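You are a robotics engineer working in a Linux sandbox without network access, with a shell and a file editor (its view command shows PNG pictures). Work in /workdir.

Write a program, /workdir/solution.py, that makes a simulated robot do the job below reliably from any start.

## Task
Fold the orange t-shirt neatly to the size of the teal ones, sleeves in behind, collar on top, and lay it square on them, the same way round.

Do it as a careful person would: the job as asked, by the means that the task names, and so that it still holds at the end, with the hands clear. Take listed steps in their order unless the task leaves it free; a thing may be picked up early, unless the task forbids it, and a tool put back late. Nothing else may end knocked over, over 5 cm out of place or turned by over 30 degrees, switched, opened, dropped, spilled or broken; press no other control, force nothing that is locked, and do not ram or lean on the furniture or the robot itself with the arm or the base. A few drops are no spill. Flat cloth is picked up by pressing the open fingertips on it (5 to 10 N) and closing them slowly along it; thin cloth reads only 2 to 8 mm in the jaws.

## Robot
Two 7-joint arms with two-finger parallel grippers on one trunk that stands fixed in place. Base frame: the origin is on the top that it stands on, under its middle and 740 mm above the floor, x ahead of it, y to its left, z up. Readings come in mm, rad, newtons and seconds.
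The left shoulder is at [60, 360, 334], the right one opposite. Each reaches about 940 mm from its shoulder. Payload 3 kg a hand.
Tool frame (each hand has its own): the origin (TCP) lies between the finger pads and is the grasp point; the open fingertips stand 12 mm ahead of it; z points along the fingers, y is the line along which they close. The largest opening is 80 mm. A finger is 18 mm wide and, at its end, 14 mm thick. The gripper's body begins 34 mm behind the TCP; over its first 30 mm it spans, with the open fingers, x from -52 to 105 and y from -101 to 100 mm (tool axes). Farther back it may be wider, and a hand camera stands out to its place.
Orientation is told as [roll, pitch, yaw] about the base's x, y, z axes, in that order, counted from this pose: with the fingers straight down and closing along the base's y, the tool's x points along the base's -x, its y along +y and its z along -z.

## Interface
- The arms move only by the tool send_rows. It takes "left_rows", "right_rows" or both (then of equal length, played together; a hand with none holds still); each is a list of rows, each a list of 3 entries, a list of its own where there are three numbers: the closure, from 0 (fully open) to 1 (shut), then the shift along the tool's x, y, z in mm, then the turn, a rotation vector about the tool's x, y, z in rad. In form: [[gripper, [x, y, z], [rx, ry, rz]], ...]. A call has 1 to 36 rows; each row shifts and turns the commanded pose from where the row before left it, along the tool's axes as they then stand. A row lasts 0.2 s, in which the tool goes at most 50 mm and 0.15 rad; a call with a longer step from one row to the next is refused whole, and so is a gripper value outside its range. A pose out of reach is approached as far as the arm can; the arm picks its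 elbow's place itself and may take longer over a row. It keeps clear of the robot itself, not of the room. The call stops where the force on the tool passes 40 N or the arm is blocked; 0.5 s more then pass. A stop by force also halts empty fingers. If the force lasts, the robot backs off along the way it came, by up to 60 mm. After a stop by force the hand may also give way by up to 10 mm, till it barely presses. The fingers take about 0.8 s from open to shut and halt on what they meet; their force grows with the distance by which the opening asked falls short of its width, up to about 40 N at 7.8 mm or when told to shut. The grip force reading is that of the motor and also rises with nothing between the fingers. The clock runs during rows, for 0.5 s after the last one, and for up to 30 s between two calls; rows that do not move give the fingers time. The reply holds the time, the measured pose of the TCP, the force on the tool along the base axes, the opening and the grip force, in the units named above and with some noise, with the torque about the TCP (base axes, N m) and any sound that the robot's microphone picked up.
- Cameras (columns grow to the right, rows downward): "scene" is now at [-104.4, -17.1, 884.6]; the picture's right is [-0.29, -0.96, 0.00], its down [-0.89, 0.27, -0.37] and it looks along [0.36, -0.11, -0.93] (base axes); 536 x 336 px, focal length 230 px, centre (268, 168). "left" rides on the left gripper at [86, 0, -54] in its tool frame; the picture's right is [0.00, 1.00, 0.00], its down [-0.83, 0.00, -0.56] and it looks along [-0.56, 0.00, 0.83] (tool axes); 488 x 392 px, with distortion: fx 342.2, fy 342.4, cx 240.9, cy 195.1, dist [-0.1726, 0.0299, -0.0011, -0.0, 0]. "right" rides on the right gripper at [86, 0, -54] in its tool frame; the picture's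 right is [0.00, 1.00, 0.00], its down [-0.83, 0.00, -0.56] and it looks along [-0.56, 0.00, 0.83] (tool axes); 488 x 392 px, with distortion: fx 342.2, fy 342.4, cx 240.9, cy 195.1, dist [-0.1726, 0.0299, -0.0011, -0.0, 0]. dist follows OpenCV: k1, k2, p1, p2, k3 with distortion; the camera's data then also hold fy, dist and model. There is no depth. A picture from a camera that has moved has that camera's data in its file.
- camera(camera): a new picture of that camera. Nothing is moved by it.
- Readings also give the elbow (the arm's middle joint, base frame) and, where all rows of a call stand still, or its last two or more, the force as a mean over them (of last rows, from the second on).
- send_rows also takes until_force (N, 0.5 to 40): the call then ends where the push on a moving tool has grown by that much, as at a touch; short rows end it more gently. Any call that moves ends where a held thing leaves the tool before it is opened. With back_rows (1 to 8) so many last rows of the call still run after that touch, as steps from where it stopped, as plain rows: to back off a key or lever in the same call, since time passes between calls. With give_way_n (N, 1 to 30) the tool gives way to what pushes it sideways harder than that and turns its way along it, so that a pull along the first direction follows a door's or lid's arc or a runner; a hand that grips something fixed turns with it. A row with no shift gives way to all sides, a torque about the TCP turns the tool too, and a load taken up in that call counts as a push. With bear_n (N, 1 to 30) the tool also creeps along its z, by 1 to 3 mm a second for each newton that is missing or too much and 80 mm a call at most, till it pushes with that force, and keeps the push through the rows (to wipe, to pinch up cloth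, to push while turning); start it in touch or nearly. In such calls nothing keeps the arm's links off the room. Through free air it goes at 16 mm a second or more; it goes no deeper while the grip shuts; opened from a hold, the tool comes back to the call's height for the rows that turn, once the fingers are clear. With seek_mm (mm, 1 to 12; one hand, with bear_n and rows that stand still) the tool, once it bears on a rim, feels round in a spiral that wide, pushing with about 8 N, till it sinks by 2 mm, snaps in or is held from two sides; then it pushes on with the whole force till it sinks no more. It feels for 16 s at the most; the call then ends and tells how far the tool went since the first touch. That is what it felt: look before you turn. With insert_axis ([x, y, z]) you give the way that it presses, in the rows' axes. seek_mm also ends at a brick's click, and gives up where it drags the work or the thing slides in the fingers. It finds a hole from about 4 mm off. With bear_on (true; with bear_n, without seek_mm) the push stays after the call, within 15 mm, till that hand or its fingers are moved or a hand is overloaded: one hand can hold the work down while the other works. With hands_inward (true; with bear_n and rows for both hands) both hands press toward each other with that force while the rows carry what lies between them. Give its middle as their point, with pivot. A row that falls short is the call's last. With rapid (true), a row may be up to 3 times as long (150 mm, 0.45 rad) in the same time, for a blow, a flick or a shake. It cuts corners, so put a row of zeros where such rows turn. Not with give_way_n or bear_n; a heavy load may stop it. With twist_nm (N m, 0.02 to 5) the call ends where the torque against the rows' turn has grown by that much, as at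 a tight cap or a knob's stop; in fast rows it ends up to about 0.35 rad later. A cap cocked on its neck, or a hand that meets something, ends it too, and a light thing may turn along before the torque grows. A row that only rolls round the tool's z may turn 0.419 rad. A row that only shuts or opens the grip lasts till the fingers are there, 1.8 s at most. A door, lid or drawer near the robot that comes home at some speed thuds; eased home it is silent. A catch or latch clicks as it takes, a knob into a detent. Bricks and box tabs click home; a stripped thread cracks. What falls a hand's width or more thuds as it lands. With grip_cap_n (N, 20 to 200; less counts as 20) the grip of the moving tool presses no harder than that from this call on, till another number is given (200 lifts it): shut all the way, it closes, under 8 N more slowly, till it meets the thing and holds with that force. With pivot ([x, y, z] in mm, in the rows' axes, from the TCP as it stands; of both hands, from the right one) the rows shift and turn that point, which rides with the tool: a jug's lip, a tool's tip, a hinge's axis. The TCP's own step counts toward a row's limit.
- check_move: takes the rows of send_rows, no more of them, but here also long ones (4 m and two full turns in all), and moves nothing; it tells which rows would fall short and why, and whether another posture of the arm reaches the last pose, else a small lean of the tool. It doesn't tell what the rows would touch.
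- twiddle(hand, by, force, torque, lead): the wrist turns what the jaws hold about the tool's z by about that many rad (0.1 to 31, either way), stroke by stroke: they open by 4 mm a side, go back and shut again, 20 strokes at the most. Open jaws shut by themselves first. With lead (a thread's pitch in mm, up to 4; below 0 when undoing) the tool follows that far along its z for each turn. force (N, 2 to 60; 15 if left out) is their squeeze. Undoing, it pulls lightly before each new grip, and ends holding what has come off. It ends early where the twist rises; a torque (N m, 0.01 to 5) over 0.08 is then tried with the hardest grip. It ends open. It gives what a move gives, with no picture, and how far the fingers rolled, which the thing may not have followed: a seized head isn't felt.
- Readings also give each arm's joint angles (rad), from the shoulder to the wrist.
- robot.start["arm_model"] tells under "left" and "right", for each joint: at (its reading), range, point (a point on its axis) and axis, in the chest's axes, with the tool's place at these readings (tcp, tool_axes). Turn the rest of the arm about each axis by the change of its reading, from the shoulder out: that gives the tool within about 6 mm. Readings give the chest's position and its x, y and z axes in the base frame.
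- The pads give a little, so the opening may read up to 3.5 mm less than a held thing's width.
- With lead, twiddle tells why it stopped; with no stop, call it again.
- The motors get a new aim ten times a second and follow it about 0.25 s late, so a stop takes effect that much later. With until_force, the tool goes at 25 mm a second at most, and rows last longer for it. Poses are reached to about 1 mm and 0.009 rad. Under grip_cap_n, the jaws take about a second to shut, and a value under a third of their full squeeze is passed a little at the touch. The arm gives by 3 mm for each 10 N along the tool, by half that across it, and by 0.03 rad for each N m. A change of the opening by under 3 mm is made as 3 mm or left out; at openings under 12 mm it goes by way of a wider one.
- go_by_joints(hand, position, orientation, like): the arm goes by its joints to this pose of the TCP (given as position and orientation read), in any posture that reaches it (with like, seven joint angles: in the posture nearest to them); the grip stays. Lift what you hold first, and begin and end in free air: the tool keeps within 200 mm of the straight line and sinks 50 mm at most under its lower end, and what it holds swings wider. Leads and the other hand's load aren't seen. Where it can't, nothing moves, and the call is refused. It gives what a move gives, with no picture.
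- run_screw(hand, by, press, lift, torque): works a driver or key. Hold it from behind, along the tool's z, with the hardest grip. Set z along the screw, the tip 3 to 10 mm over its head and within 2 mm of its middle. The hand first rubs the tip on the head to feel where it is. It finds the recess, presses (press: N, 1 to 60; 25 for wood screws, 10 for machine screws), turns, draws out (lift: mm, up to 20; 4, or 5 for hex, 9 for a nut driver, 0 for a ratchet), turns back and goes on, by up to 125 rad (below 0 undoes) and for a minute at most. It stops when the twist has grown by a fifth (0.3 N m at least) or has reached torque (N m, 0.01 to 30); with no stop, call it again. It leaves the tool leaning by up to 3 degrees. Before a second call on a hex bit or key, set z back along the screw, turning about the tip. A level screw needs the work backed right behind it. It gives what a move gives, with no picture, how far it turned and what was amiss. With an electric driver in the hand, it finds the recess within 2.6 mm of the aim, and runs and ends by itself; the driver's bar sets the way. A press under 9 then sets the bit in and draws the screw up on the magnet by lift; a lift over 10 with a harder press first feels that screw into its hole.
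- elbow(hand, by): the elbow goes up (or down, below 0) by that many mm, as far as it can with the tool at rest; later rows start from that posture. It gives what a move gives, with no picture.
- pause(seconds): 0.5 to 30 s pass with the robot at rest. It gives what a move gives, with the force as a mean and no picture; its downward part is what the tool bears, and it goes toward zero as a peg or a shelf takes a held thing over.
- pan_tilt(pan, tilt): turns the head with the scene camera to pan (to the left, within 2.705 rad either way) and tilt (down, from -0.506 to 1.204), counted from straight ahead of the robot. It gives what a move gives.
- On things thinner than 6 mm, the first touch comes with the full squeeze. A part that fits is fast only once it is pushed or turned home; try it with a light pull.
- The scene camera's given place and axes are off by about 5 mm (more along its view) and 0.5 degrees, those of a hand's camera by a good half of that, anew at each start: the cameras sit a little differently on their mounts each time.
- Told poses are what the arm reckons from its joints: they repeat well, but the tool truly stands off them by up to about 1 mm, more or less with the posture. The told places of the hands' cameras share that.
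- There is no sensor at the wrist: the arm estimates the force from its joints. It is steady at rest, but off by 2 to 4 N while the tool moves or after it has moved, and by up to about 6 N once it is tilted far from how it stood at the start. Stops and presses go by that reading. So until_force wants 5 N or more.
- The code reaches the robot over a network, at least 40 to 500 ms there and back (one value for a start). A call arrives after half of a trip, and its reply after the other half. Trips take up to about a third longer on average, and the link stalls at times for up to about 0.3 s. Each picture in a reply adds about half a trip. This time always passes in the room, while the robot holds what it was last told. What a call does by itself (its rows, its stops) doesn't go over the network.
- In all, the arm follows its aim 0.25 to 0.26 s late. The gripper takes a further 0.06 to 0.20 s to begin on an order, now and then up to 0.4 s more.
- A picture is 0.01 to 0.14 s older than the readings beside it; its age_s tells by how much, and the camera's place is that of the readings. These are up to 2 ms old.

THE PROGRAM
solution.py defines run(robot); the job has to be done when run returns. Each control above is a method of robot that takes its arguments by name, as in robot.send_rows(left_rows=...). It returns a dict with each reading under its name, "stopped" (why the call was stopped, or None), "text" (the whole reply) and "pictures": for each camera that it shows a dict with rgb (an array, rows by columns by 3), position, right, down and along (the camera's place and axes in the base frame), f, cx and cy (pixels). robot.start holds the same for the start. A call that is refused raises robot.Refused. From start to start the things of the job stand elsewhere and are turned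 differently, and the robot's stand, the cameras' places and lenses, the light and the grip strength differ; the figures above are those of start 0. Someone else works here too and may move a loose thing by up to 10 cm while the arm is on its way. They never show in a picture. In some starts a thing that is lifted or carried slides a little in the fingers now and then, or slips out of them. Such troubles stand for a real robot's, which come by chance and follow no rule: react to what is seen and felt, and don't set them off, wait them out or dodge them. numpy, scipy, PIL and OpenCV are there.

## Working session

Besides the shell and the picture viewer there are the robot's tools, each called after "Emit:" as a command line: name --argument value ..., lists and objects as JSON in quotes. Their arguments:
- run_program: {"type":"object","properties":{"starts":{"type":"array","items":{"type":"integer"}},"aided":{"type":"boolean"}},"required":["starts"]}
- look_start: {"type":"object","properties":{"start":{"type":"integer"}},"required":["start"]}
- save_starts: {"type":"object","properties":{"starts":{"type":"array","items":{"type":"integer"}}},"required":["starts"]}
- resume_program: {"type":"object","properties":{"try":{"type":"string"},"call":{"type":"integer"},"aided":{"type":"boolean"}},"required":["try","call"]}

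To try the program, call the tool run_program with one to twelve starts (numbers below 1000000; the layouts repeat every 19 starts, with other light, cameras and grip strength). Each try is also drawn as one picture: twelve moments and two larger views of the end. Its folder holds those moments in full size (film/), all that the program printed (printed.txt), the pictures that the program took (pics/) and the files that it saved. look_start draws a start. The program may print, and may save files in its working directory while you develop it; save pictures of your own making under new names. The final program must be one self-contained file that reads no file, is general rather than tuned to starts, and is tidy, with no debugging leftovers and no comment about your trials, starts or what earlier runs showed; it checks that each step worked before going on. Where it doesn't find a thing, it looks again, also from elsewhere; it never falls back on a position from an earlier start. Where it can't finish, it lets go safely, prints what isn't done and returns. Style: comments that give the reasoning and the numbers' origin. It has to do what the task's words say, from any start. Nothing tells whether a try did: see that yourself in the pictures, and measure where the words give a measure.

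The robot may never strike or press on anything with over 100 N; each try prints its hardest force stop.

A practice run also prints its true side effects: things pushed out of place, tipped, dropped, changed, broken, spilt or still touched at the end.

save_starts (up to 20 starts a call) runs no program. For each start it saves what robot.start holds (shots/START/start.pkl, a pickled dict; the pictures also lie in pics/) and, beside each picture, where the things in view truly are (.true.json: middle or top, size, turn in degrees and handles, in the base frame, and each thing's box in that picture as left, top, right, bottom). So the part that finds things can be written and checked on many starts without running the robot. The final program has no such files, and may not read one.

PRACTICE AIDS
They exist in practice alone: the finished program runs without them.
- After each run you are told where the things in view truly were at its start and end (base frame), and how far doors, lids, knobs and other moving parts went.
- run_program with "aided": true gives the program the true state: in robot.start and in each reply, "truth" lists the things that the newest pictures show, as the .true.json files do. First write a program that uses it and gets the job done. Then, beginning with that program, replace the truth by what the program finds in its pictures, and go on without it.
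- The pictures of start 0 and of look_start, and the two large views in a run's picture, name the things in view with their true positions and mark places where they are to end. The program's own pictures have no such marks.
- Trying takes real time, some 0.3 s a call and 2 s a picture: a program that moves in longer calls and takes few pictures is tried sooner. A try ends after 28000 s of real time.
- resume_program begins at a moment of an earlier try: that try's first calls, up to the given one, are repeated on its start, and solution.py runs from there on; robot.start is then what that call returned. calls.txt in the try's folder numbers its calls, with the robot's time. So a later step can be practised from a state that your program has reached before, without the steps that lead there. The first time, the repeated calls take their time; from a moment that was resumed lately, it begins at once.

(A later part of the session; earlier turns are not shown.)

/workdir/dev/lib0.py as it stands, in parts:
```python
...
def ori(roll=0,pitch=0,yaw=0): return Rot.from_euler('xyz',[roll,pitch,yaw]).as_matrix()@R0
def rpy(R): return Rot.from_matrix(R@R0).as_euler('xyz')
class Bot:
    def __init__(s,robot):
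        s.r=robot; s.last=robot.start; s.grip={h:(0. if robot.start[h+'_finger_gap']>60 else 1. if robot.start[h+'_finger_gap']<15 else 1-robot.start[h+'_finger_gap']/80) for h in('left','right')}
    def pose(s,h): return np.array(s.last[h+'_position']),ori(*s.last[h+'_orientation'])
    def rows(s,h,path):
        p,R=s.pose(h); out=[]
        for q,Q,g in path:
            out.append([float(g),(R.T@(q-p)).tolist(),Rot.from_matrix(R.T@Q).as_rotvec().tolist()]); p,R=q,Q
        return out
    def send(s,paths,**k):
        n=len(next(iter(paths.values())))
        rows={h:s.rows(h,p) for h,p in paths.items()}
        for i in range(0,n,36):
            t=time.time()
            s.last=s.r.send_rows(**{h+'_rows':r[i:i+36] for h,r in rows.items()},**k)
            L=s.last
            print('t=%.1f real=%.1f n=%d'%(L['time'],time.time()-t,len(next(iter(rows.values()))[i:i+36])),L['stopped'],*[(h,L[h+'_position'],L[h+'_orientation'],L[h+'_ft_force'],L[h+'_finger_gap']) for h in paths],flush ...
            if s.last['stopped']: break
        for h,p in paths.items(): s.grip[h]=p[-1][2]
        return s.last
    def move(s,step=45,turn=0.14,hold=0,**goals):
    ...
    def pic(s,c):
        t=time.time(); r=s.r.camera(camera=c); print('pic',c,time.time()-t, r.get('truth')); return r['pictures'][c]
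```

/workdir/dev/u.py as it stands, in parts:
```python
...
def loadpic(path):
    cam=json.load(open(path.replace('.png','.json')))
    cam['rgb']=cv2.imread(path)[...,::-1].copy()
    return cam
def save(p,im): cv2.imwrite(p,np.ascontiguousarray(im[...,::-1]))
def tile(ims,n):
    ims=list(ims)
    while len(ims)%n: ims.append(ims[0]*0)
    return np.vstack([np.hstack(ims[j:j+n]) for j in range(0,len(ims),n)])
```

```bash
cd /workdir; ls -la --time-style=full-iso runs; cut -c1-600 runs/*4_start0/printed.txt
```

```text
total 32
drwxr-xr-x 8 agent agent 4096 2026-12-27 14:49:55.544959272 +0000 .
drwxr-xr-x 7 agent agent 4096 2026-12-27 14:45:39.137701604 +0000 ..
drwxr-xr-x 3 agent agent 4096 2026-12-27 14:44:29.552947357 +0000 002_start1
drwxr-xr-x 4 agent agent 4096 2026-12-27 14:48:18.996955743 +0000 003_start0
drwxr-xr-x 4 agent agent 4096 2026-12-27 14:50:32.912960638 +0000 004_start0
drwxr-xr-x 4 agent agent 4096 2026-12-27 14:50:35.100960718 +0000 004_start14
drwxr-xr-x 4 agent agent 4096 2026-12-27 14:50:26.396960400 +0000 004_start4
drwxr-xr-x 4 agent agent 4096 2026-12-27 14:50:38.656960848 +0000 004_start7
t=3.5 real=2.5 n=7 None ('left', [419.8, 329.6, 349.2], [-0.002, -0.007, 0.002], [1.2, -0.3, 0.3], 79.9) ('right', [420.0, -200.6, 199.9], [-0.001, -0.002, 0.0], [0.3, 1.9, 0.1], 79.9)
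[300, -100, 12] [0. 0. 0.] 0.4 {'stopped': None, 'text': 'every row is in reach', 'every row is in reach': '', 'pictures': {}}
[200, -100, 12] [0. 0. 0.] 0.5 {'stopped': None, 'text': 'every row is in reach', 'every row is in reach': '', 'pictures': {}}
[100, -100, 12] [0. 0. 0.] 1.0 {'stopped': None, 'text': "right hand would fall short: row 2 (row 2: the arm would meet the robot's body; short by 21.0 mm and 0.0 rad; another posture of the arm reaches the last pose)", 'right hand would fall short': "row 2 (row 2: the arm would meet the robot's body; short by 21.0 mm and 0.0 rad; another posture of the arm reaches the last pose)", 'pictures': {}}
[100, 0, 12] [0. 0. 0.] 1.1 {'stopped': None, 'text': "right hand would fall short: row 1, 2 (row 1: the arm would meet the robot's body; short by 11.0 mm and 0.0 rad; no clear posture reaches the last pose from here; it does with the tool turned by [-0.367, 0.367, 0.0] rad about the base axes)", 'right hand would fall short': "row 1, 2 (row 1: the arm would meet the robot's body; short by 11.0 mm and 0.0 rad; no clear posture reaches the last pose from here; it does with the tool turned by [-0.367, 0.367, 0.0] rad about the base axes)", 'pictures': {}}
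[150, 0, 12] [0. 0. 0.] 0.6 {'stopped': None, 'text': 'every row is in reach', 'every row is in reach': '', 'pictures': {}}
[200, 0, 12] [0. 0. 0.] 0.5 {'stopped': None, 'text': 'every row is in reach', 'every row is in reach': '', 'pictures': {}}
[250, -200, 12] [0. 0. 0.] 1.3 {'stopped': None, 'text': 'right hand would fall short: row 1, 2 (row 1: joint 4 at its end (1 is at the shoulder); short by 18.0 mm and 0.0 rad; another posture of the arm reaches the last pose)', 'right hand would fall short': 'row 1, 2 (row 1: joint 4 at its end (1 is at the shoulder); short by 18.0 mm and 0.0 rad; another posture of the arm reaches the last pose)', 'pictures': {}}
[300, -360, 12] [0. 0. 0.] 0.9 {'stopped': None, 'text': "right hand would fall short: row 1, 2 (row 1: the arm would meet the robot's body; short by 40.0 mm and 0.0 rad; another posture of the arm reaches the last pose)", 'right hand would fall short': "row 1, 2 (row 1: the arm would meet the robot's body; short by 40.0 mm and 0.0 rad; another posture of the arm reaches the last pose)", 'pictures': {}}
[350, -360, 12] [0. 0. 0.] 0.8 {'stopped': None, 'text': 'every row is in reach', 'every row is in reach': '', 'pictures': {}}
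[250, -300, 12] [0. 0. 0.] 0.7 {'stopped': None, 'text': 'right hand would fall short: row 1, 2 (row 1: joint 4 at its end (1 is at the shoulder); short by 69.0 mm and 0.0 rad; no clear posture reaches the last pose from here; it does with the tool turned by [-0.262, 0.0, 0.0] rad about the base axes)', 'right hand would fall short': 'row 1, 2 (row 1: joint 4 at its end (1 is at the shoulder); short by 69.0 mm and 0.0 rad; no clear posture reaches the last pose from here; it does with the tool turned by [-0.262, 0.0, 0.0] rad about the base axes)', 'pictures': {}}
[150, -150, 12] [0. 0. 0.] 0.8 {'stopped': None, 'text': 'right hand would fall short: row 1, 2 (row 1: joint 2, 4 at its end (1 is at the shoulder); short by 81.0 mm and 0.0 rad; another posture of the arm reaches the last pose)', 'right hand would fall short': 'row 1, 2 (row 1: joint 2, 4 at its end (1 is at the shoulder); short by 81.0 mm and 0.0 rad; another posture of the arm reaches the last pose)', 'pictures': {}}
[100, 100, 12] [0. 0. 0.] 0.5 {'stopped': None, 'text': 'every row is in reach', 'every row is in reach': '', 'pictures': {}}
[200, 200, 12] [0. 0. 0.] 0.5 {'stopped': None, 'text': 'every row is in reach', 'every row is in reach': '', 'pictures': {}}
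[300, 300, 12] [0. 0. 0.] 1.2 {'stopped': None, 'text': 'right hand would fall short: row 1 (row 1: the arm would meet the other arm; short by 10.0 mm and 0.0 rad; another posture of the arm reaches the last pose)', 'right hand would fall short': 'row 1 (row 1: the arm would meet the other arm; short by 10.0 mm and 0.0 rad; another posture of the arm reaches the last pose)', 'pictures': {}}
[300, 400, 12] [0. 0. 0.] 1.3 {'stopped': None, 'text': 'right hand would fall short: row 1, 2 (row 1: the arm would meet the other arm; short by 129.0 mm and 0.0 rad; another posture of the arm reaches the last pose)', 'right hand would fall short': 'row 1, 2 (row 1: the arm would meet the other arm; short by 129.0 mm and 0.0 rad; another posture of the arm reaches the last pose)', 'pictures': {}}
[50, -100, 12] [0. 0. 0.] 0.9 {'stopped': None, 'text': 'right hand would fall short: row 1, 2 (row 1: joint 2, 4 at its end (1 is at the shoulder); short by 144.0 mm and 0.0 rad; no clear posture reaches the last pose from here; it does with the tool turned by [0.192, 0.192, 0.0] rad about the base axes)', 'right hand would fall short': 'row 1, 2 (row 1: joint 2, 4 at its end (1 is at the shoulder); short by 144.0 mm and 0.0 rad; no clear posture reaches the last pose from here; it does with the tool turned by [0.192, 0.192, 0.0] rad about the base axes)', 'pictures': {}}
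[0, -100, 12] [0. 0. 0.] 0.9 {'stopped': None, 'text': 'right hand would fall short: row 1, 2 (row 1: joint 2, 4 at its end (1 is at the shoulder); short by 208.0 mm and 0.0 rad; no clear posture reaches the last pose from here)', 'right hand would fall short': 'row 1, 2 (row 1: joint 2, 4 at its end (1 is at the shoulder); short by 208.0 mm and 0.0 rad; no clear posture reaches the last pose from here)', 'pictures': {}}
[200, -550, 12] [0. 0. 0.] 0.9 {'stopped': None, 'text': "right hand would fall short: row 1, 2 (row 1: the arm would meet the robot's body; short by 239.0 mm and 0.0 rad; another posture of the arm reaches the last pose)", 'right hand would fall short': "row 1, 2 (row 1: the arm would meet the robot's body; short by 239.0 mm and 0.0 rad; another posture of the arm reaches the last pose)", 'pictures': {}}
[100, -600, 12] [0. 0. 0.] 0.8 {'stopped': None, 'text': "right hand would fall short: row 1, 2 (row 1: the arm would meet the robot's body; short by 355.0 mm and 0.0 rad; another posture of the arm reaches the last pose)", 'right hand would fall short': "row 1, 2 (row 1: the arm would meet the robot's body; short by 355.0 mm and 0.0 rad; another posture of the arm reaches the last pose)", 'pictures': {}}
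[70, -650, 12] [0. 0. 0.] 0.8 {'stopped': None, 'text': "right hand would fall short: row 1, 2 (row 1: the arm would meet the robot's body; short by 410.0 mm and 0.0 rad; another posture of the arm reaches the last pose)", 'right hand would fall short': "row 1, 2 (row 1: the arm would meet the robot's body; short by 410.0 mm and 0.0 rad; another posture of the arm reaches the last pose)", 'pictures': {}}
t=12.0 real=2.9 n=10 None ('right', [420.7, -149.6, 250.3], [-0.014, 1.298, -0.012], [-1.4, -0.2, -1.3], 79.9)
pic right 1.3724308013916016 None
t=14.2 real=1.8 n=5 None ('right', [419.9, -50.3, 450.5], [2.935, 1.548, 2.938], [-1.0, 0.3, -3.5], 79.9)
pic right 1.089367389678955 None
t=16.4 real=1.5 n=5 None ('right', [423.7, -49.8, 649.2], [3.138, 1.236, 3.133], [-1.4, 0.1, -4.0], 79.9)
pic right 1.1433401107788086 None
pic scene 0.7993507385253906 None
```

```bash
cd /workdir/dev; ls ../runs/004_start7/pics; python3 -c "
from u import *
import glob
ims=[]
for s in (7,14):
  ims+=[loadpic(p)['rgb'][::-1,::-1] for p in sorted(glob.glob(f'../runs/004_start{s}/pics/*right.png'))[1:]]
save('/tmp/m0.png',tile(ims,3))"
```

```text
000_left.json
000_left.png
000_right.json
000_right.png
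000_scene.json
000_scene.png
026_right.json
026_right.png
029_right.json
029_right.png
031_right.json
031_right.png
032_scene.json
032_scene.png
```

View /tmp/m0.png

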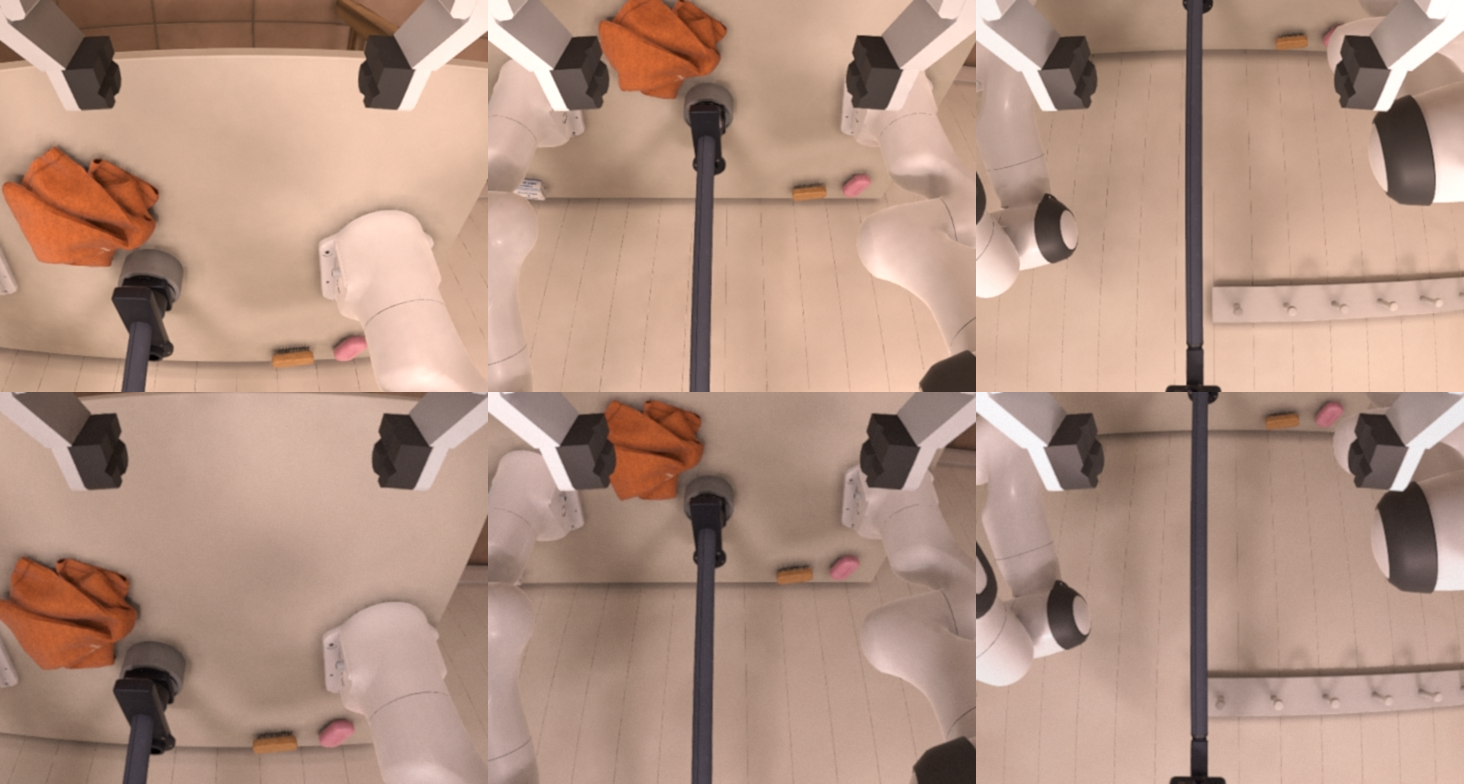

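```bash
cd /workdir/dev; cat > kin.py <<'E'
import numpy as np, pickle
from scipy.spatial.transform import Rotation as Rot
from lib0 import ori,rpy
def rot(a,t):
    K=np.array([[0,-a[2],a[1]],[a[2],0,-a[0]],[-a[1],a[0],0]]); return np.eye(3)+np.sin(t)*K+(1-np.cos(t))*K@K
class Arm:
    def __init__(s,start,h):
        m=start['arm_model'][h]; c=np.array(start['chest position'])
        s.at=np.array(m['at']); s.lo,s.hi=np.array(m['range']).T
        s.pt=np.array(m['point'])+c; s.ax=np.array(m['axis']); s.ax/=np.linalg.norm(s.ax,axis=1)[:,None]
        s.tcp=np.array(m['tcp'])+c; s.R=np.array(m['tool_axes']).T
    def fk(s,q):
        R=np.eye(3); t=np.zeros(3); P=[];A=[]
        for i in range(7):
            P.append(R@s.pt[i]+t); A.append(R@s.ax[i])
            r=rot(s.ax[i],q[i]-s.at[i]); t=t+R@(s.pt[i]-r@s.pt[i]); R=R@r
        return R@s.tcp+t,R@s.R,np.array(P),np.array(A)
if __name__=='__main__':
    d=pickle.load(open('../shots/0/start.pkl','rb'))
    np.set_printoptions(precision=2,suppress=True)
    for h in('left','right'):
        a=Arm(d,h); p,R,P,A=a.fk(np.zeros(7)); print(h,p,R,P,A,sep='\n')
    a=Arm(d,'right')
    print(a.fk([0.698, 0.286, 0.145, 2.812, -0.681, 0.056, 1.52])[:3])
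E
python3 kin.py; grep -A12 "time: 13.1" ../runs/003_start0/printed.txt | head -0; grep right_joint ../runs/003_start0/printed.txt
```

```text
left
[ -27.9   359.83 1240.88]
[[ 1. -0.  0.]
 [ 0.  1. -0.]
 [-0.  0.  1.]]
[[  60.1   359.9   333.9 ]
 [  60.1   359.9   333.9 ]
 [  60.09  359.95  649.99]
 [ 142.61  359.9   649.93]
 [  60.15  359.85 1033.88]
 [  60.15  359.85 1033.88]
 [ -27.9   359.84 1140.88]]
[[ 0.  0. -1.]
 [-0.  1.  0.]
 [-0. -0. -1.]
 [-0.  1.  0.]
 [-0.  0. -1.]
 [-0.  1. -0.]
 [-0.  0. -1.]]
right
[ -27.89 -360.18 1240.92]
[[ 1. -0.  0.]
 [ 0.  1. -0.]
 [-0.  0.  1.]]
[[  60.1  -360.1   333.9 ]
 [  60.1  -360.1   333.9 ]
 [  60.13 -360.14  649.9 ]
 [ 142.59 -360.08  649.9 ]
 [  60.13 -360.08 1033.9 ]
 [  60.13 -360.08 1033.9 ]
 [ -27.91 -360.11 1140.92]]
[[ 0.  0.  1.]
 [ 0.  1.  0.]
 [ 0. -0.  1.]
 [-0.  1. -0.]
 [ 0. -0.  1.]
 [-0.  1.  0.]
 [ 0. -0.  1.]]
(array([240.56, -69.49,  28.09]), array([[-1.  ,  0.  , -0.  ],
       [ 0.  ,  1.  ,  0.01],
       [ 0.  ,  0.01, -1.  ]]), array([[  60.1 , -360.1 ,  333.9 ],
       [  60.1 , -360.1 ,  333.9 ],
       [ 128.45, -302.82,  637.06],
       [ 180.73, -243.34,  614.04],
       [ 236.31, -158.54,  234.6 ],
       [ 236.31, -158.54,  234.6 ],
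       [ 240.79,  -70.  ,  128.09]]))
right_joint angles: [0.07, -0.026, 0.044, 2.044, 0.0, 1.122, 0.113]
right_joint angles: [0.19, -0.192, 0.155, 2.339, 0.213, 1.555, 0.271]
right_joint angles: [0.703, 0.288, 0.141, 2.81, -0.688, 0.056, 1.522]
right_joint angles: [0.698, 0.286, 0.145, 2.812, -0.681, 0.056, 1.52]
right_joint angles: [0.456, -0.621, 0.325, 2.328, 0.195, 1.414, 0.695]
```

```bash
cd /workdir/dev; cat > /tmp/r.py <<'E'
import sys; sys.path.insert(0,'/workdir/dev')
from kin import *
def planar(r,z,t):
    # t>0: fingers point inward
    a=np.array([-np.sin(t),-np.cos(t)]); o=np.array([np.cos(t),-np.sin(t)])
    w=np.array([r,z])-207*a-88*o-np.array([0,334]); D=np.hypot(*w)
    L1=np.hypot(316,82.5);L2=np.hypot(384,82.5)
    c=(D*D-L1*L1-L2*L2)/(2*L1*L2)
    if abs(c)>1: return None
    e=np.arccos(c); q4=e+np.arctan2(82.5,316)+np.arctan2(82.5,384)
    ang=np.arctan2(w[0],w[1]); b=np.arctan2(L2*np.sin(e),L1+L2*np.cos(e))
    q2=ang-b-np.arctan2(82.5,316)
    q6=np.pi+t-q2-q4
    return q2,q4,q6,w[0]
for z in (12,55,150,300,450,600):
  print('z',z)
  for t in (-0.3,0,0.2,0.4,0.6,0.8):
    ok=[r for r in range(60,950,5) if (p:=planar(r,z,t)) and p[1]<2.95 and abs(p[0])<1.6 and p[2]>-0.45]
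    p=planar(ok[0],z,t); print('  tilt',t,ok[0],ok[-1],np.round(p,2))
E
python3 /tmp/r.py
```

```text
z 12
  tilt -0.3 390 845 [  0.48   2.81  -0.45 244.76]
  tilt 0 300 795 [ 3.10e-01  2.95e+00 -1.20e-01  2.12e+02]
  tilt 0.2 265 755 [2.5000e-01 2.9500e+00 1.5000e-01 2.1988e+02]
  tilt 0.4 225 710 [  0.23   2.94   0.37 224.56]
  tilt 0.6 175 665 [  0.25   2.95   0.55 219.25]
  tilt 0.8 125 620 [  0.31   2.95   0.69 212.18]
z 55
  tilt -0.3 365 855 [  0.28   2.94  -0.37 219.76]
  tilt 0 320 800 [1.20e-01 2.94e+00 8.00e-02 2.32e+02]
  tilt 0.2 280 760 [6.0000e-02 2.9500e+00 3.4000e-01 2.3488e+02]
  tilt 0.4 240 715 [5.0000e-02 2.9400e+00 5.6000e-01 2.3956e+02]
  tilt 0.6 190 670 [6.0000e-02 2.9500e+00 7.4000e-01 2.3425e+02]
  tilt 0.8 145 625 [1.2000e-01 2.9400e+00 8.8000e-01 2.3218e+02]
z 150
  tilt -0.3 390 860 [-1.3000e-01  2.9400e+00  3.0000e-02  2.4476e+02]
  tilt 0 330 805 [ -0.28   2.94   0.48 242.  ]
  tilt 0.2 285 760 [ -0.33   2.94   0.73 239.88]
  tilt 0.4 240 715 [ -0.35   2.94   0.95 239.56]
  tilt 0.6 195 670 [ -0.34   2.95   1.13 239.25]
  tilt 0.8 155 630 [ -0.28   2.94   1.28 242.18]
z 300
  tilt -0.3 345 850 [ -0.79   2.94   0.68 199.76]
  tilt 0 260 785 [ -0.97   2.94   1.17 172.  ]
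  tilt 0.2 200 735 [ -1.06   2.95   1.46 154.88]
  tilt 0.4 150 690 [ -1.09   2.95   1.69 149.56]
  tilt 0.6 110 650 [ -1.07   2.95   1.86 154.25]
  tilt 0.8 85 610 [ -0.97   2.94   1.97 172.18]
z 450
  tilt -0.3 160 800 [-1.59  2.8   1.62 14.76]
  tilt 0 75 730 [ -1.59   2.69   2.04 -13.  ]
  tilt 0.2 60 680 [-1.48  2.65  2.17 14.88]
  tilt 0.4 60 630 [-1.33  2.62  2.25 59.56]
  tilt 0.6 60 590 [ -1.19   2.6    2.33 104.25]
  tilt 0.8 60 555 [ -1.05   2.59   2.4  147.18]
z 600
  tilt -0.3 60 715 [ -1.47   2.28   2.03 -85.24]
  tilt 0 60 625 [ -1.28   2.18   2.24 -28.  ]
  tilt 0.2 60 575 [-1.16  2.13  2.37 14.88]
  tilt 0.4 60 525 [-1.05  2.1   2.49 59.56]
  tilt 0.6 60 485 [ -0.95   2.09   2.6  104.25]
  tilt 0.8 60 450 [ -0.87   2.1    2.71 147.18]
```

```bash
cd /workdir; python3 - <<'E'
s=open('dev/lib0.py').read()
s=s.replace("""print('t=%.1f real=%.1f n=%d'%(L['time'],time.time()-t,len(next(iter(rows.values()))[i:i+36])),L['stopped'],*[(h,L[h+'_position'],L[h+'_orientation'],L[h+'_ft_force'],L[h+'_finger_gap']) for h in paths],flush=True)""",
"""log('t=%.1f real=%.1f n=%d'%(L['time'],time.time()-t,len(next(iter(rows.values()))[i:i+36])),L['stopped'],*[(h,L[h+'_position'],L[h+'_ft_force'],L[h+'_finger_gap'],np.round(L[h+'_joint angles'],2).tolist()) for h in paths])""")
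s=s.replace("""print('pic',c,time.time()-t, r.get('truth'));""","""s.see(r,c);""")
s=s.replace("class Bot:","""def log(*a):
    with open('log.txt','a') as f: print(*a,file=f)
SH={'left':np.array([60.,360]),'right':np.array([60.,-360])}
def other(h): return 'left' if h=='right' else 'right'
def rad(h,p): return float(np.hypot(*(np.array(p[:2])-SH[h])))
def azi(h,p): d=np.array(p[:2])-SH[h]; return float(np.arctan2(d[1],d[0]))
def down(h,p,yaw=None,t=None):
    a=azi(h,p); t=max(0,(335-rad(h,p))/220) if t is None else t
    return Rot.from_rotvec(t*np.array([-np.sin(a),np.cos(a),0])).as_matrix()@ori(0,0,a if yaw is None else yaw)
class Bot:
    def see(s,r,c):
        for t in r.get('truth') or []:
            if 'orange' in t['name']: s.truth=t; log('pic',c,r.get('time'),t['own_corners'],t['neck'],t['lies_open'])""")
open('dev/lib0.py','w').write(s)
E
cat > dev/e3.py <<'E'
def run(robot):
    b=Bot(robot); b.see(robot.start,'start')
    b.last=robot.pan_tilt(pan=0,tilt=1.15)
    T=b.truth; var=int(abs(T['centre'][0])+abs(T['centre'][1]))%2
    c=np.array(T['own_corners'][3]); m=np.array(T['centre']); d=(m-c)[:2]; d/=np.linalg.norm(d)
    p=c[:2]+d*18
    h='right' if rad('right',p)>250 else 'left'; o=other(h); sg=1 if h=='left' else -1
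    log('var',var,h,p)
    R=down(h,p)
    b.move(**{h:([*p,120],R,0.4),o:([400,-sg*330,330],ori(0,0,0))})
    b.move(**{h:([*p,24],R,0.4)})
    if var:
        b.move(**{h:([*p,10.5],R,0.4)},hold=2)
        b.move(**{h:(None,None,1)})
    else:
        b.send({h:[(*b.pose(h),0.4)]*4+[(*b.pose(h),g) for g in(.55,.7,.85,1,1)]},bear_n=7)
    b.move(**{h:([*p,200],R)})
    b.move(**{h:([320,0,640],down(h,[320,0],t=-0.3))},hold=2)
    b.pic('scene')
    # side view
    Rs=ori(0,-1.0,azi(o,[320,0]))
    a=azi(o,[320,0]); u=np.array([np.cos(a),np.sin(a),0])
    b.move(**{o:([380,-sg*330,330],ori(0,-0.6,sg*1.3))})
    b.pic(o); b.pic('scene')
    cs=np.array(b.truth['own_corners']); low=cs[np.argmin(cs[:,2])]
    log('lowest',np.argmin(cs[:,2]),low)
    # lay it down along y
    b.move(**{o:([400,-sg*400,400],ori(0,0,0))})
    z0=640-low[2]
    b.move(**{h:([300,-sg*120,z0-10],down(h,[300,-sg*120]))})
    b.move(**{h:([330,sg*250,60],down(h,[330,sg*250]))},step=35)
    b.move(**{h:(None,None,0)})
    b.move(**{h:([400,sg*330,400],ori())})
    b.pic('scene')
    b.move(**{h:([330,sg*50,420],ori(0,0.59,0))})
    b.pic(h)
E
cat dev/lib0.py dev/e3.py > solution.py
```

```text
(no output)
```

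Emit:
run_program --starts '[1,2,3,6,8,10,11,13,15,16,17,18]' --aided true

```text
start 1: the program ran to its end; ended at 35 s after 18 calls; force stops 0; side effects: none; picture: runs/005_start1/film.png
truly, at the start (base frame, mm): orange t-shirt middle [226.0, 44.0, 22.0], its own corners (two of the hem, then the upper outer ends) [[281.0, 49.0, 3.0], [220.0, 40.0, 2.0], [216.0, 114.0, 1.0], [228.0, -79.0, 2.0]], the middle of its top edge [171.0, 27.0, 2.0], 22% lying open; folded teal t-shirt middle [289.0, 472.0, 31.0], turned 93.0 degrees; folded teal t-shirt middle [278.0, 466.0, 10.0], turned 91.0 degrees
truly, at the end (base frame, mm): orange t-shirt middle [327.0, -120.0, 16.0], its own corners (two of the hem, then the upper outer ends) [[380.0, -124.0, 3.0], [408.0, -30.0, 2.0], [299.0, 77.0, 11.0], [358.0, -170.0, 1.0]], the middle of its top edge [328.0, -44.0, 4.0], 33% lying open; folded teal t-shirt middle [289.0, 472.0, 31.0], turned 93.0 degrees; folded teal t-shirt middle [278.0, 466.0, 10.0], turned 91.0 degrees

start 2: the program ran to its end; ended at 32 s after 19 calls; force stops 0; side effects: none; picture: runs/005_start2/film.png
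truly, at the start (base frame, mm): orange t-shirt middle [295.0, 92.0, 22.0], its own corners (two of the hem, then the upper outer ends) [[345.0, 116.0, 3.0], [291.0, 86.0, 2.0], [262.0, 154.0, 1.0], [341.0, -22.0, 2.0]], the middle of its top edge [250.0, 57.0, 2.0], 22% lying open; folded teal t-shirt middle [292.0, 431.0, 31.0], turned 91.0 degrees; folded teal t-shirt middle [282.0, 426.0, 10.0], turned 89.0 degrees
truly, at the end (base frame, mm): orange t-shirt middle [312.0, -93.0, 20.0], its own corners (two of the hem, then the upper outer ends) [[361.0, -99.0, 15.0], [347.0, 0.0, 15.0], [247.0, 66.0, 7.0], [388.0, -98.0, 1.0]], the middle of its top edge [283.0, 13.0, 2.0], 28% lying open; folded teal t-shirt middle [292.0, 431.0, 31.0], turned 91.0 degrees; folded teal t-shirt middle [282.0, 426.0, 10.0], turned 89.0 degrees

start 3: the program ran to its end; ended at 42 s after 18 calls; force stops 0; side effects: none; picture: runs/005_start3/film.png
truly, at the start (base frame, mm): orange t-shirt middle [256.0, -8.0, 22.0], its own corners (two of the hem, then the upper outer ends) [[302.0, 23.0, 3.0], [253.0, -15.0, 2.0], [213.0, 48.0, 1.0], [318.0, -114.0, 2.0]], the middle of its top edge [216.0, -50.0, 2.0], 22% lying open; folded teal t-shirt middle [282.0, 493.0, 31.0], turned 60.0 degrees; folded teal t-shirt middle [273.0, 490.0, 10.0], turned 57.0 degrees
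truly, at the end (base frame, mm): orange t-shirt middle [310.0, -119.0, 20.0], its own corners (two of the hem, then the upper outer ends) [[358.0, -106.0, 11.0], [334.0, -31.0, 26.0], [292.0, 62.0, 15.0], [386.0, -148.0, 1.0]], the middle of its top edge [357.0, -53.0, 2.0], 27% lying open; folded teal t-shirt middle [282.0, 493.0, 31.0], turned 60.0 degrees; folded teal t-shirt middle [273.0, 490.0, 10.0], turned 57.0 degrees

start 6: the program ran to its end; ended at 29 s after 19 calls; force stops 1, the hardest at 45 N; side effects: none; picture: runs/005_start6/film.png
truly, at the start (base frame, mm): orange t-shirt middle [199.0, 16.0, 22.0], its own corners (two of the hem, then the upper outer ends) [[239.0, 54.0, 3.0], [197.0, 9.0, 2.0], [148.0, 64.0, 1.0], [278.0, -79.0, 2.0]], the middle of its top edge [167.0, -32.0, 2.0], 22% lying open; folded teal t-shirt middle [290.0, 408.0, 31.0], turned 101.0 degrees; folded teal t-shirt middle [279.0, 396.0, 10.0], turned 98.0 degrees
truly, at the end (base frame, mm): orange t-shirt middle [310.0, -118.0, 18.0], its own corners (two of the hem, then the upper outer ends) [[369.0, -105.0, 20.0], [328.0, -6.0, 21.0], [258.0, 69.0, 4.0], [407.0, -112.0, 1.0]], the middle of its top edge [346.0, -49.0, 10.0], 29% lying open; folded teal t-shirt middle [290.0, 408.0, 31.0], turned 101.0 degrees; folded teal t-shirt middle [279.0, 396.0, 10.0], turned 98.0 degrees

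start 8: the program ran to its end; ended at 34 s after 19 calls; force stops 1, the hardest at 42 N; side effects: none; picture: runs/005_start8/film.png
truly, at the start (base frame, mm): orange t-shirt middle [316.0, 21.0, 22.0], its own corners (two of the hem, then the upper outer ends) [[367.0, 43.0, 3.0], [311.0, 16.0, 2.0], [285.0, 84.0, 1.0], [356.0, -95.0, 2.0]], the middle of its top edge [269.0, -12.0, 2.0], 22% lying open; folded teal t-shirt middle [276.0, 472.0, 31.0], turned 82.0 degrees; folded teal t-shirt middle [267.0, 476.0, 10.0], turned 79.0 degrees
truly, at the end (base frame, mm): orange t-shirt middle [310.0, -119.0, 17.0], its own corners (two of the hem, then the upper outer ends) [[380.0, -116.0, 2.0], [363.0, -4.0, 12.0], [258.0, 77.0, 8.0], [365.0, -171.0, 1.0]], the middle of its top edge [332.0, -33.0, 9.0], 31% lying open; folded teal t-shirt middle [276.0, 472.0, 31.0], turned 82.0 degrees; folded teal t-shirt middle [267.0, 476.0, 10.0], turned 79.0 degrees

start 10: the program ran to its end; ended at 33 s after 19 calls; force stops 0; side effects: none; picture: runs/005_start10/film.png
truly, at the start (base frame, mm): orange t-shirt middle [193.0, 124.0, 22.0], its own corners (two of the hem, then the upper outer ends) [[230.0, 165.0, 3.0], [192.0, 117.0, 2.0], [138.0, 167.0, 1.0], [280.0, 37.0, 1.0]], the middle of its top edge [166.0, 73.0, 2.0], 21% lying open; folded teal t-shirt middle [274.0, 495.0, 31.0], turned 87.0 degrees; folded teal t-shirt middle [264.0, 495.0, 10.0], turned 84.0 degrees
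truly, at the end (base frame, mm): orange t-shirt middle [305.0, -119.0, 20.0], its own corners (two of the hem, then the upper outer ends) [[348.0, -87.0, 28.0], [312.0, -12.0, 28.0], [209.0, 44.0, 1.0], [414.0, -149.0, 1.0]], the middle of its top edge [324.0, -27.0, 2.0], 26% lying open; folded teal t-shirt middle [274.0, 495.0, 31.0], turned 87.0 degrees; folded teal t-shirt middle [264.0, 495.0, 10.0], turned 84.0 degrees

start 11: the program ran to its end; ended at 37 s after 19 calls; force stops 1, the hardest at 43 N; side effects: none; picture: runs/005_start11/film.png
truly, at the start (base frame, mm): orange t-shirt middle [271.0, 30.0, 22.0], its own corners (two of the hem, then the upper outer ends) [[321.0, 54.0, 3.0], [267.0, 24.0, 2.0], [237.0, 91.0, 1.0], [317.0, -84.0, 2.0]], the middle of its top edge [226.0, -6.0, 2.0], 22% lying open; folded teal t-shirt middle [306.0, 483.0, 31.0], turned 102.0 degrees; folded teal t-shirt middle [296.0, 471.0, 10.0], turned 100.0 degrees
truly, at the end (base frame, mm): orange t-shirt middle [310.0, -121.0, 18.0], its own corners (two of the hem, then the upper outer ends) [[361.0, -105.0, 19.0], [316.0, -9.0, 26.0], [281.0, 58.0, 13.0], [401.0, -129.0, 2.0]], the middle of its top edge [321.0, -26.0, 2.0], 30% lying open; folded teal t-shirt middle [306.0, 483.0, 31.0], turned 102.0 degrees; folded teal t-shirt middle [296.0, 471.0, 10.0], turned 100.0 degrees

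start 13: the program ran to its end; ended at 32 s after 18 calls; force stops 0; side effects: none; picture: runs/005_start13/film.png
truly, at the start (base frame, mm): orange t-shirt middle [288.0, 42.0, 22.0], its own corners (two of the hem, then the upper outer ends) [[326.0, 82.0, 3.0], [286.0, 35.0, 2.0], [234.0, 87.0, 1.0], [371.0, -49.0, 2.0]], the middle of its top edge [258.0, -8.0, 2.0], 22% lying open; folded teal t-shirt middle [300.0, 484.0, 31.0], turned 68.0 degrees; folded teal t-shirt middle [290.0, 480.0, 10.0], turned 66.0 degrees
truly, at the end (base frame, mm): orange t-shirt middle [300.0, -131.0, 15.0], its own corners (two of the hem, then the upper outer ends) [[350.0, -96.0, 2.0], [308.0, -30.0, 2.0], [269.0, 73.0, 12.0], [331.0, -285.0, 2.0]], the middle of its top edge [293.0, -77.0, 2.0], 34% lying open; folded teal t-shirt middle [300.0, 484.0, 31.0], turned 68.0 degrees; folded teal t-shirt middle [290.0, 480.0, 10.0], turned 66.0 degrees

start 15: the program ran to its end; ended at 34 s after 18 calls; force stops 0; side effects: none; picture: runs/005_start15/film.png
truly, at the start (base frame, mm): orange t-shirt middle [202.0, 158.0, 22.0], its own corners (two of the hem, then the upper outer ends) [[257.0, 167.0, 3.0], [197.0, 154.0, 2.0], [187.0, 227.0, 1.0], [213.0, 36.0, 2.0]], the middle of its top edge [148.0, 137.0, 2.0], 22% lying open; folded teal t-shirt middle [167.0, 544.0, 31.0], turned 82.0 degrees; folded teal t-shirt middle [157.0, 548.0, 10.0], turned 80.0 degrees
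truly, at the end (base frame, mm): orange t-shirt middle [330.0, -122.0, 19.0], its own corners (two of the hem, then the upper outer ends) [[388.0, -132.0, 5.0], [397.0, -13.0, 8.0], [302.0, 61.0, 15.0], [365.0, -179.0, 1.0]], the middle of its top edge [345.0, -24.0, 6.0], 27% lying open

start 16: the program ran to its end; ended at 37 s after 18 calls; force stops 0; side effects: none; picture: runs/005_start16/film.png
truly, at the start (base frame, mm): orange t-shirt middle [223.0, 33.0, 22.0], its own corners (two of the hem, then the upper outer ends) [[260.0, 74.0, 3.0], [222.0, 26.0, 2.0], [168.0, 76.0, 1.0], [310.0, -55.0, 2.0]], the middle of its top edge [196.0, -18.0, 2.0], 22% lying open; folded teal t-shirt middle [281.0, 409.0, 31.0], turned 108.0 degrees; folded teal t-shirt middle [272.0, 398.0, 10.0], turned 105.0 degrees
truly, at the end (base frame, mm): orange t-shirt middle [310.0, -121.0, 17.0], its own corners (two of the hem, then the upper outer ends) [[357.0, -92.0, 24.0], [310.0, -39.0, 8.0], [293.0, 68.0, 12.0], [414.0, -128.0, 2.0]], the middle of its top edge [331.0, -54.0, 2.0], 32% lying open; folded teal t-shirt middle [281.0, 409.0, 31.0], turned 108.0 degrees; folded teal t-shirt middle [272.0, 398.0, 10.0], turned 105.0 degrees

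start 17: the program ran to its end; ended at 32 s after 18 calls; force stops 0; side effects: none; picture: runs/005_start17/film.png
truly, at the start (base frame, mm): orange t-shirt middle [272.0, 190.0, 22.0], its own corners (two of the hem, then the upper outer ends) [[325.0, 208.0, 3.0], [268.0, 185.0, 2.0], [247.0, 256.0, 1.0], [303.0, 71.0, 2.0]], the middle of its top edge [223.0, 161.0, 2.0], 22% lying open; folded teal t-shirt middle [242.0, 575.0, 31.0], turned 89.0 degrees; folded teal t-shirt middle [232.0, 573.0, 10.0], turned 87.0 degrees
truly, at the end (base frame, mm): orange t-shirt middle [323.0, -118.0, 16.0], its own corners (two of the hem, then the upper outer ends) [[364.0, -158.0, 3.0], [406.0, -35.0, 2.0], [310.0, 85.0, 11.0], [354.0, -169.0, 1.0]], the middle of its top edge [324.0, -56.0, 6.0], 32% lying open; folded teal t-shirt middle [242.0, 575.0, 31.0], turned 89.0 degrees

start 18: the program ran to its end; ended at 37 s after 18 calls; force stops 0; side effects: none; picture: runs/005_start18/film.png
truly, at the start (base frame, mm): orange t-shirt middle [159.0, 45.0, 22.0], its own corners (two of the hem, then the upper outer ends) [[207.0, 73.0, 3.0], [156.0, 39.0, 2.0], [120.0, 103.0, 1.0], [214.0, -65.0, 2.0]], the middle of its top edge [117.0, 5.0, 2.0], 22% lying open; folded teal t-shirt middle [286.0, 403.0, 31.0], turned 92.0 degrees; folded teal t-shirt middle [276.0, 398.0, 10.0], turned 89.0 degrees
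truly, at the end (base frame, mm): orange t-shirt middle [321.0, -117.0, 16.0], its own corners (two of the hem, then the upper outer ends) [[380.0, -113.0, 4.0], [388.0, -6.0, 9.0], [301.0, 70.0, 15.0], [337.0, -176.0, 1.0]], the middle of its top edge [330.0, -28.0, 2.0], 31% lying open; folded teal t-shirt middle [286.0, 403.0, 31.0], turned 92.0 degrees; folded teal t-shirt middle [276.0, 398.0, 10.0], turned 89.0 degrees
```

```bash
cd /workdir; ls -la --time-style=full-iso runs | grep 005; cat runs/005_start1/log.txt | cut -c1-250
```

```text
drwxr-xr-x  4 agent agent 4096 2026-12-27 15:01:49.508985367 +0000 005_start1
drwxr-xr-x  4 agent agent 4096 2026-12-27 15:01:11.728983986 +0000 005_start10
drwxr-xr-x  4 agent agent 4096 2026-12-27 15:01:30.652984678 +0000 005_start11
drwxr-xr-x  4 agent agent 4096 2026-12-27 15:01:20.376984302 +0000 005_start13
drwxr-xr-x  4 agent agent 4096 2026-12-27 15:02:59.732987933 +0000 005_start15
drwxr-xr-x  4 agent agent 4096 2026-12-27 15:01:55.536985587 +0000 005_start16
drwxr-xr-x  4 agent agent 4096 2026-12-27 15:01:27.080984547 +0000 005_start17
drwxr-xr-x  4 agent agent 4096 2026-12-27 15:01:43.256985138 +0000 005_start18
drwxr-xr-x  4 agent agent 4096 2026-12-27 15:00:46.972983081 +0000 005_start2
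drwxr-xr-x  4 agent agent 4096 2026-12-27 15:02:26.236986709 +0000 005_start3
drwxr-xr-x  4 agent agent 4096 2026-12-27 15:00:02.508981456 +0000 005_start6
drwxr-xr-x  4 agent agent 4096 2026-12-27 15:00:52.120983269 +0000 005_start8
pic start 0.0 [[281.0, 49.0, 3.0], [220.0, 40.0, 2.0], [216.0, 114.0, 1.0], [228.0, -79.0, 2.0]] [171.0, 27.0, 2.0] 0.22
var 0 right [227.70735576 -61.00237906]
t=4.2 real=3.3 n=9 None ('right', [227.9, -61.1, 120.3], [-0.7, 0.7, -0.5], 48.1, [0.76, -0.13, 0.33, 2.91, 0.12, 0.36, -0.08]) ('left', [399.9, 330.1, 329.8], [0.7, -1.5, 0.5], 79.9, [0.08, -0.65, 0.01, 2.69, 0.0, 1.11, 0.08])
t=5.5 real=12.0 n=3 None ('right', [227.2, -60.6, 24.5], [-0.8, -0.3, 1.1], 48.1, [0.91, 0.29, 0.04, 2.83, -0.44, 0.02, 0.33])
t=10.0 real=105.3 n=9 None ('right', [226.8, -60.5, 20.4], [-0.9, 1.6, 7.3], 4.8, [0.92, 0.31, 0.03, 2.82, -0.45, 0.01, 0.33])
t=11.6 real=39.2 n=4 None ('right', [228.0, -60.9, 197.6], [-0.4, 0.4, -1.2], 4.8, [0.71, -0.42, 0.4, 2.87, 0.25, 0.68, -0.18])
t=14.9 real=70.2 n=13 None ('right', [318.4, -0.3, 640.8], [-1.4, 0.8, -2.2], 4.4, [0.59, -0.46, 0.24, 1.81, 0.14, 1.48, -0.11])
pic scene None [[372.0, 38.0, 516.0], [390.0, 110.0, 438.0], [301.0, 55.0, 299.0], [412.0, -39.0, 489.0]] [341.0, 31.0, 380.0] 0.12
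t=18.2 real=40.6 n=11 None ('left', [379.4, 329.6, 330.2], [1.8, -1.0, 0.2], 79.9, [0.48, -0.98, -0.66, 2.88, 0.04, 0.94, -1.31])
pic left None [[373.0, 36.0, 516.0], [391.0, 107.0, 438.0], [313.0, 54.0, 299.0], [413.0, -39.0, 490.0]] [344.0, 26.0, 380.0] 0.12
pic scene None [[372.0, 36.0, 516.0], [391.0, 107.0, 438.0], [312.0, 55.0, 299.0], [413.0, -38.0, 490.0]] [344.0, 26.0, 380.0] 0.12
lowest 2 [312.  55. 299.]
t=21.9 real=39.8 n=11 None ('left', [400.5, 400.8, 400.2], [-0.3, -1.5, 0.1], 79.9, [-0.01, -0.69, -0.09, 2.53, -0.06, 1.31, -0.06])
t=24.4 real=36.8 n=8 None ('right', [301.7, 120.2, 330.7], [-1.2, 0.6, -1.6], 4.4, [0.64, -0.03, 0.46, 2.11, 0.01, 1.06, -0.01])
t=27.9 real=63.6 n=14 None ('right', [330.6, -249.6, 60.7], [-0.2, 0.4, -0.5], 4.1, [0.26, 0.05, 0.12, 2.92, -0.04, 0.37, 0.02])
t=29.8 real=26.2 n=1 None ('right', [330.8, -249.7, 60.5], [-0.3, -0.8, -1.0], 79.9, [0.26, 0.06, 0.12, 2.91, -0.03, 0.37, 0.02])
t=32.1 real=11.7 n=8 None ('right', [400.5, -331.4, 399.9], [-0.1, -0.1, -0.9], 79.9, [0.1, -0.7, -0.01, 2.53, -0.0, 1.3, 0.09])
pic scene None [[380.0, -124.0, 3.0], [408.0, -30.0, 2.0], [299.0, 77.0, 11.0], [358.0, -170.0, 1.0]] [328.0, -44.0, 4.0] 0.33
t=34.7 real=1.9 n=7 None ('right', [329.0, -49.9, 420.3], [-1.1, -0.6, 0.3], 79.9, [0.32, -0.19, 0.32, 2.03, 0.39, 1.78, 0.6])
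pic right None [[380.0, -124.0, 3.0], [408.0, -30.0, 2.0], [299.0, 77.0, 11.0], [358.0, -170.0, 1.0]] [328.0, -44.0, 4.0] 0.33
```

```bash
cd /workdir/dev; grep -h -B1 stopped ../runs/005_*/log.txt | cut -c1-330; grep -H -E "^var|n=9 None \('right', \[[0-9., -]*\], \[[0-9., -]*\], [0-9]\.|n=1 None" ../runs/005_*/log.txt | cut -c9-140 | head -40; ls ../runs/005_start1/pics; python3 -c "
from u import *
import glob
ims=[]
for s in (1,2,13,16):
  ims+=[loadpic(sorted(glob.glob(f'../runs/005_start{s}/pics/*left.png'))[-1])['rgb'][::-1,::-1], loadpic(sorted(glob.glob(f'../runs/005_start{s}/pics/*right.png'))[-1])['rgb'][::-1,::-1], cv2.resize(loadpic(sorted(glob.glob(f'../runs/005_start{s}/pics/*scene.png'))[1])['rgb'][:196,146:390],(488,392))]
save('/tmp/m0.png',tile(ims,3))"
```

```text
t=5.9 real=16.3 n=3 None ('right', [311.2, -67.3, 24.7], [0.0, -0.7, 4.3], 48.0, [0.61, 0.34, 0.15, 2.7, -0.41, 0.11, 0.3])
t=7.6 real=41.0 n=3 stopped in row 3 (right hand): the force on the tool passed its limit at 43 N (the readings are from after the stop); the commanded pose is now the measured one ('right', [311.4, -66.4, 23.1], [-0.1, -2.6, 6.4], 47.9, [0.59, 0.35, 0.16, 2.71, -0.43, 0.08, 0.3])
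--
t=4.6 real=10.3 n=3 None ('right', [266.9, -65.1, 25.4], [-1.8, -0.8, 3.6], 48.0, [0.68, 0.31, 0.14, 2.76, -0.61, 0.08, 0.45])
t=6.0 real=29.5 n=3 stopped in row 3 (right hand): the force on the tool passed its limit at 45 N (the readings are from after the stop); the commanded pose is now the measured one ('right', [267.1, -64.2, 23.4], [-1.6, -1.9, 3.5], 48.0, [0.62, 0.33, 0.17, 2.77, -0.61, 0.04, 0.43])
--
t=4.8 real=9.6 n=3 None ('right', [350.5, -76.8, 25.4], [-0.8, -1.0, 4.5], 47.9, [0.29, 0.39, 0.34, 2.62, -0.69, 0.2, 0.51])
t=6.2 real=32.8 n=3 stopped in row 3 (right hand): the force on the tool passed its limit at 42 N (the readings are from after the stop); the commanded pose is now the measured one ('right', [350.4, -77.2, 22.8], [0.7, -1.0, 5.7], 47.9, [0.26, 0.41, 0.34, 2.62, -0.7, 0.16, 0.49])
005_start1/log.txt:var 0 right [227.70735576 -61.00237906]
005_start1/log.txt:t=10.0 real=105.3 n=9 None ('right', [226.8, -60.5, 20.4], [-0.9, 1.6, 7.3], 4.8, [0.92, 0.31, 0.03, 2.82, -0.45,
005_start1/log.txt:t=29.8 real=26.2 n=1 None ('right', [330.8, -249.7, 60.5], [-0.3, -0.8, -1.0], 79.9, [0.26, 0.06, 0.12, 2.91, -0.
005_start10/log.txt:var 1 right [267.27207794  49.72792206]
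005_start10/log.txt:t=8.6 real=54.2 n=1 None ('right', [267.3, 54.3, 21.2], [-7.2, 2.5, 29.7], 4.8, [0.85, 0.46, 0.19, 2.48, -0.33, 
005_start10/log.txt:t=27.9 real=20.5 n=1 None ('right', [330.4, -249.8, 60.4], [-0.4, 2.1, 0.7], 80.0, [0.34, 0.05, 0.04, 2.92, 0.0,
005_start11/log.txt:var 1 right [310.26450738 -67.30769221]
005_start11/log.txt:t=9.8 real=62.8 n=1 None ('right', [311.5, -66.8, 24.2], [-0.8, -0.1, 3.0], 3.3, [0.59, 0.35, 0.16, 2.71, -0.42,
005_start11/log.txt:t=30.5 real=26.9 n=1 None ('right', [330.4, -251.2, 62.2], [-0.4, -0.5, 0.0], 79.8, [0.13, 0.05, 0.24, 2.92, -0.
005_start13/log.txt:var 0 right [358.87008362 -35.70093505]
005_start13/log.txt:t=9.1 real=109.7 n=9 None ('right', [359.8, -35.1, 23.3], [-1.5, 0.5, 6.8], 3.4, [0.64, 0.41, 0.13, 2.54, -0.27,
005_start13/log.txt:t=27.2 real=20.4 n=1 None ('right', [329.8, -251.0, 60.8], [0.3, -0.5, 0.2], 79.8, [0.24, 0.05, 0.13, 2.92, -0.0
005_start15/log.txt:var 0 right [211.38360615  53.92727729]
005_start15/log.txt:t=9.6 real=109.8 n=9 None ('right', [211.7, 55.7, 20.4], [-2.5, 0.1, 6.3], 4.3, [1.0, 0.43, 0.15, 2.54, -0.35, 0
005_start15/log.txt:t=29.2 real=13.6 n=1 None ('right', [331.2, -251.1, 60.6], [-2.1, -1.7, -0.4], 79.5, [0.36, 0.05, 0.02, 2.92, -0
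005_start16/log.txt:var 0 right [297.34501553 -42.19955594]
005_start16/log.txt:t=13.5 real=167.9 n=9 None ('right', [297.8, -40.9, 23.4], [-2.1, -1.0, 6.9], 4.0, [0.68, 0.36, 0.16, 2.67, -0.3
005_start16/log.txt:t=32.2 real=20.2 n=1 None ('right', [331.8, -250.7, 61.7], [-1.2, -1.1, 0.6], 79.9, [0.22, 0.05, 0.16, 2.92, -0.
005_start17/log.txt:var 0 right [298.46236476  88.41866431]
005_start17/log.txt:t=9.1 real=83.6 n=9 None ('right', [298.3, 88.4, 21.6], [-2.1, -0.4, 6.7], 4.1, [0.78, 0.53, 0.24, 2.32, -0.36, 
005_start17/log.txt:t=27.4 real=19.2 n=1 None ('right', [330.7, -251.4, 61.7], [0.1, 0.0, 0.2], 80.0, [0.24, 0.05, 0.14, 2.92, -0.04
005_start18/log.txt:var 0 right [205.95015528 -48.90031056]
005_start18/log.txt:t=14.2 real=183.0 n=9 None ('right', [206.0, -48.2, 22.3], [-0.8, -1.6, 7.3], 5.6, [0.87, 0.31, 0.1, 2.8, -0.64,
005_start18/log.txt:t=32.3 real=22.0 n=1 None ('right', [329.7, -250.9, 59.6], [-0.7, 0.6, 0.4], 79.9, [0.24, 0.06, 0.14, 2.92, -0.0
005_start2/log.txt:var 1 right [334.26450738  -5.30769221]
005_start2/log.txt:t=8.4 real=69.8 n=1 None ('right', [334.6, -1.3, 20.8], [-5.0, 2.2, 29.4], 2.2, [0.7, 0.44, 0.15, 2.52, -0.3, 0.1
005_start2/log.txt:t=27.0 real=33.6 n=1 None ('right', [330.1, -250.8, 60.2], [2.6, 1.6, 2.5], 79.7, [0.3, 0.05, 0.09, 2.92, -0.01, 
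005_start3/log.txt:var 0 right [308.91210033 -98.46262314]
005_start3/log.txt:t=14.0 real=209.8 n=9 None ('right', [309.4, -97.9, 24.1], [-1.6, 0.1, 7.1], 4.2, [0.65, 0.31, 0.08, 2.78, -0.31,
005_start3/log.txt:t=35.6 real=11.8 n=1 None ('right', [330.4, -250.3, 60.1], [-0.4, 1.1, 0.9], 79.7, [0.24, 0.06, 0.14, 2.92, -0.04
005_start6/log.txt:var 1 right [266.4910165  -65.16008313]
005_start6/log.txt:t=7.3 real=43.7 n=1 None ('right', [267.3, -64.2, 24.0], [-1.9, -1.3, 3.8], 2.6, [0.63, 0.33, 0.17, 2.77, -0.61, 
005_start6/log.txt:t=24.6 real=22.9 n=1 None ('right', [329.2, -251.0, 61.2], [0.3, -0.3, -0.1], 80.0, [0.05, 0.05, 0.32, 2.92, -0.0
005_start8/log.txt:var 1 right [350.1321677  -77.98328633]
005_start8/log.txt:t=11.8 real=98.1 n=1 None ('right', [350.0, -77.7, 24.1], [-0.6, 0.5, 4.1], 3.8, [0.28, 0.4, 0.33, 2.63, -0.7, 0.
005_start8/log.txt:t=29.9 real=16.0 n=1 None ('right', [329.9, -250.4, 60.6], [1.7, 0.1, 1.4], 80.1, [-0.29, 0.07, 0.64, 2.92, -0.13
000_left.json
000_left.png
000_right.json
000_right.png
000_scene.json
000_scene.png
009_scene.json
009_scene.png
011_left.json
011_left.png
012_scene.json
012_scene.png
020_scene.json
020_scene.png
022_right.json
022_right.png
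```

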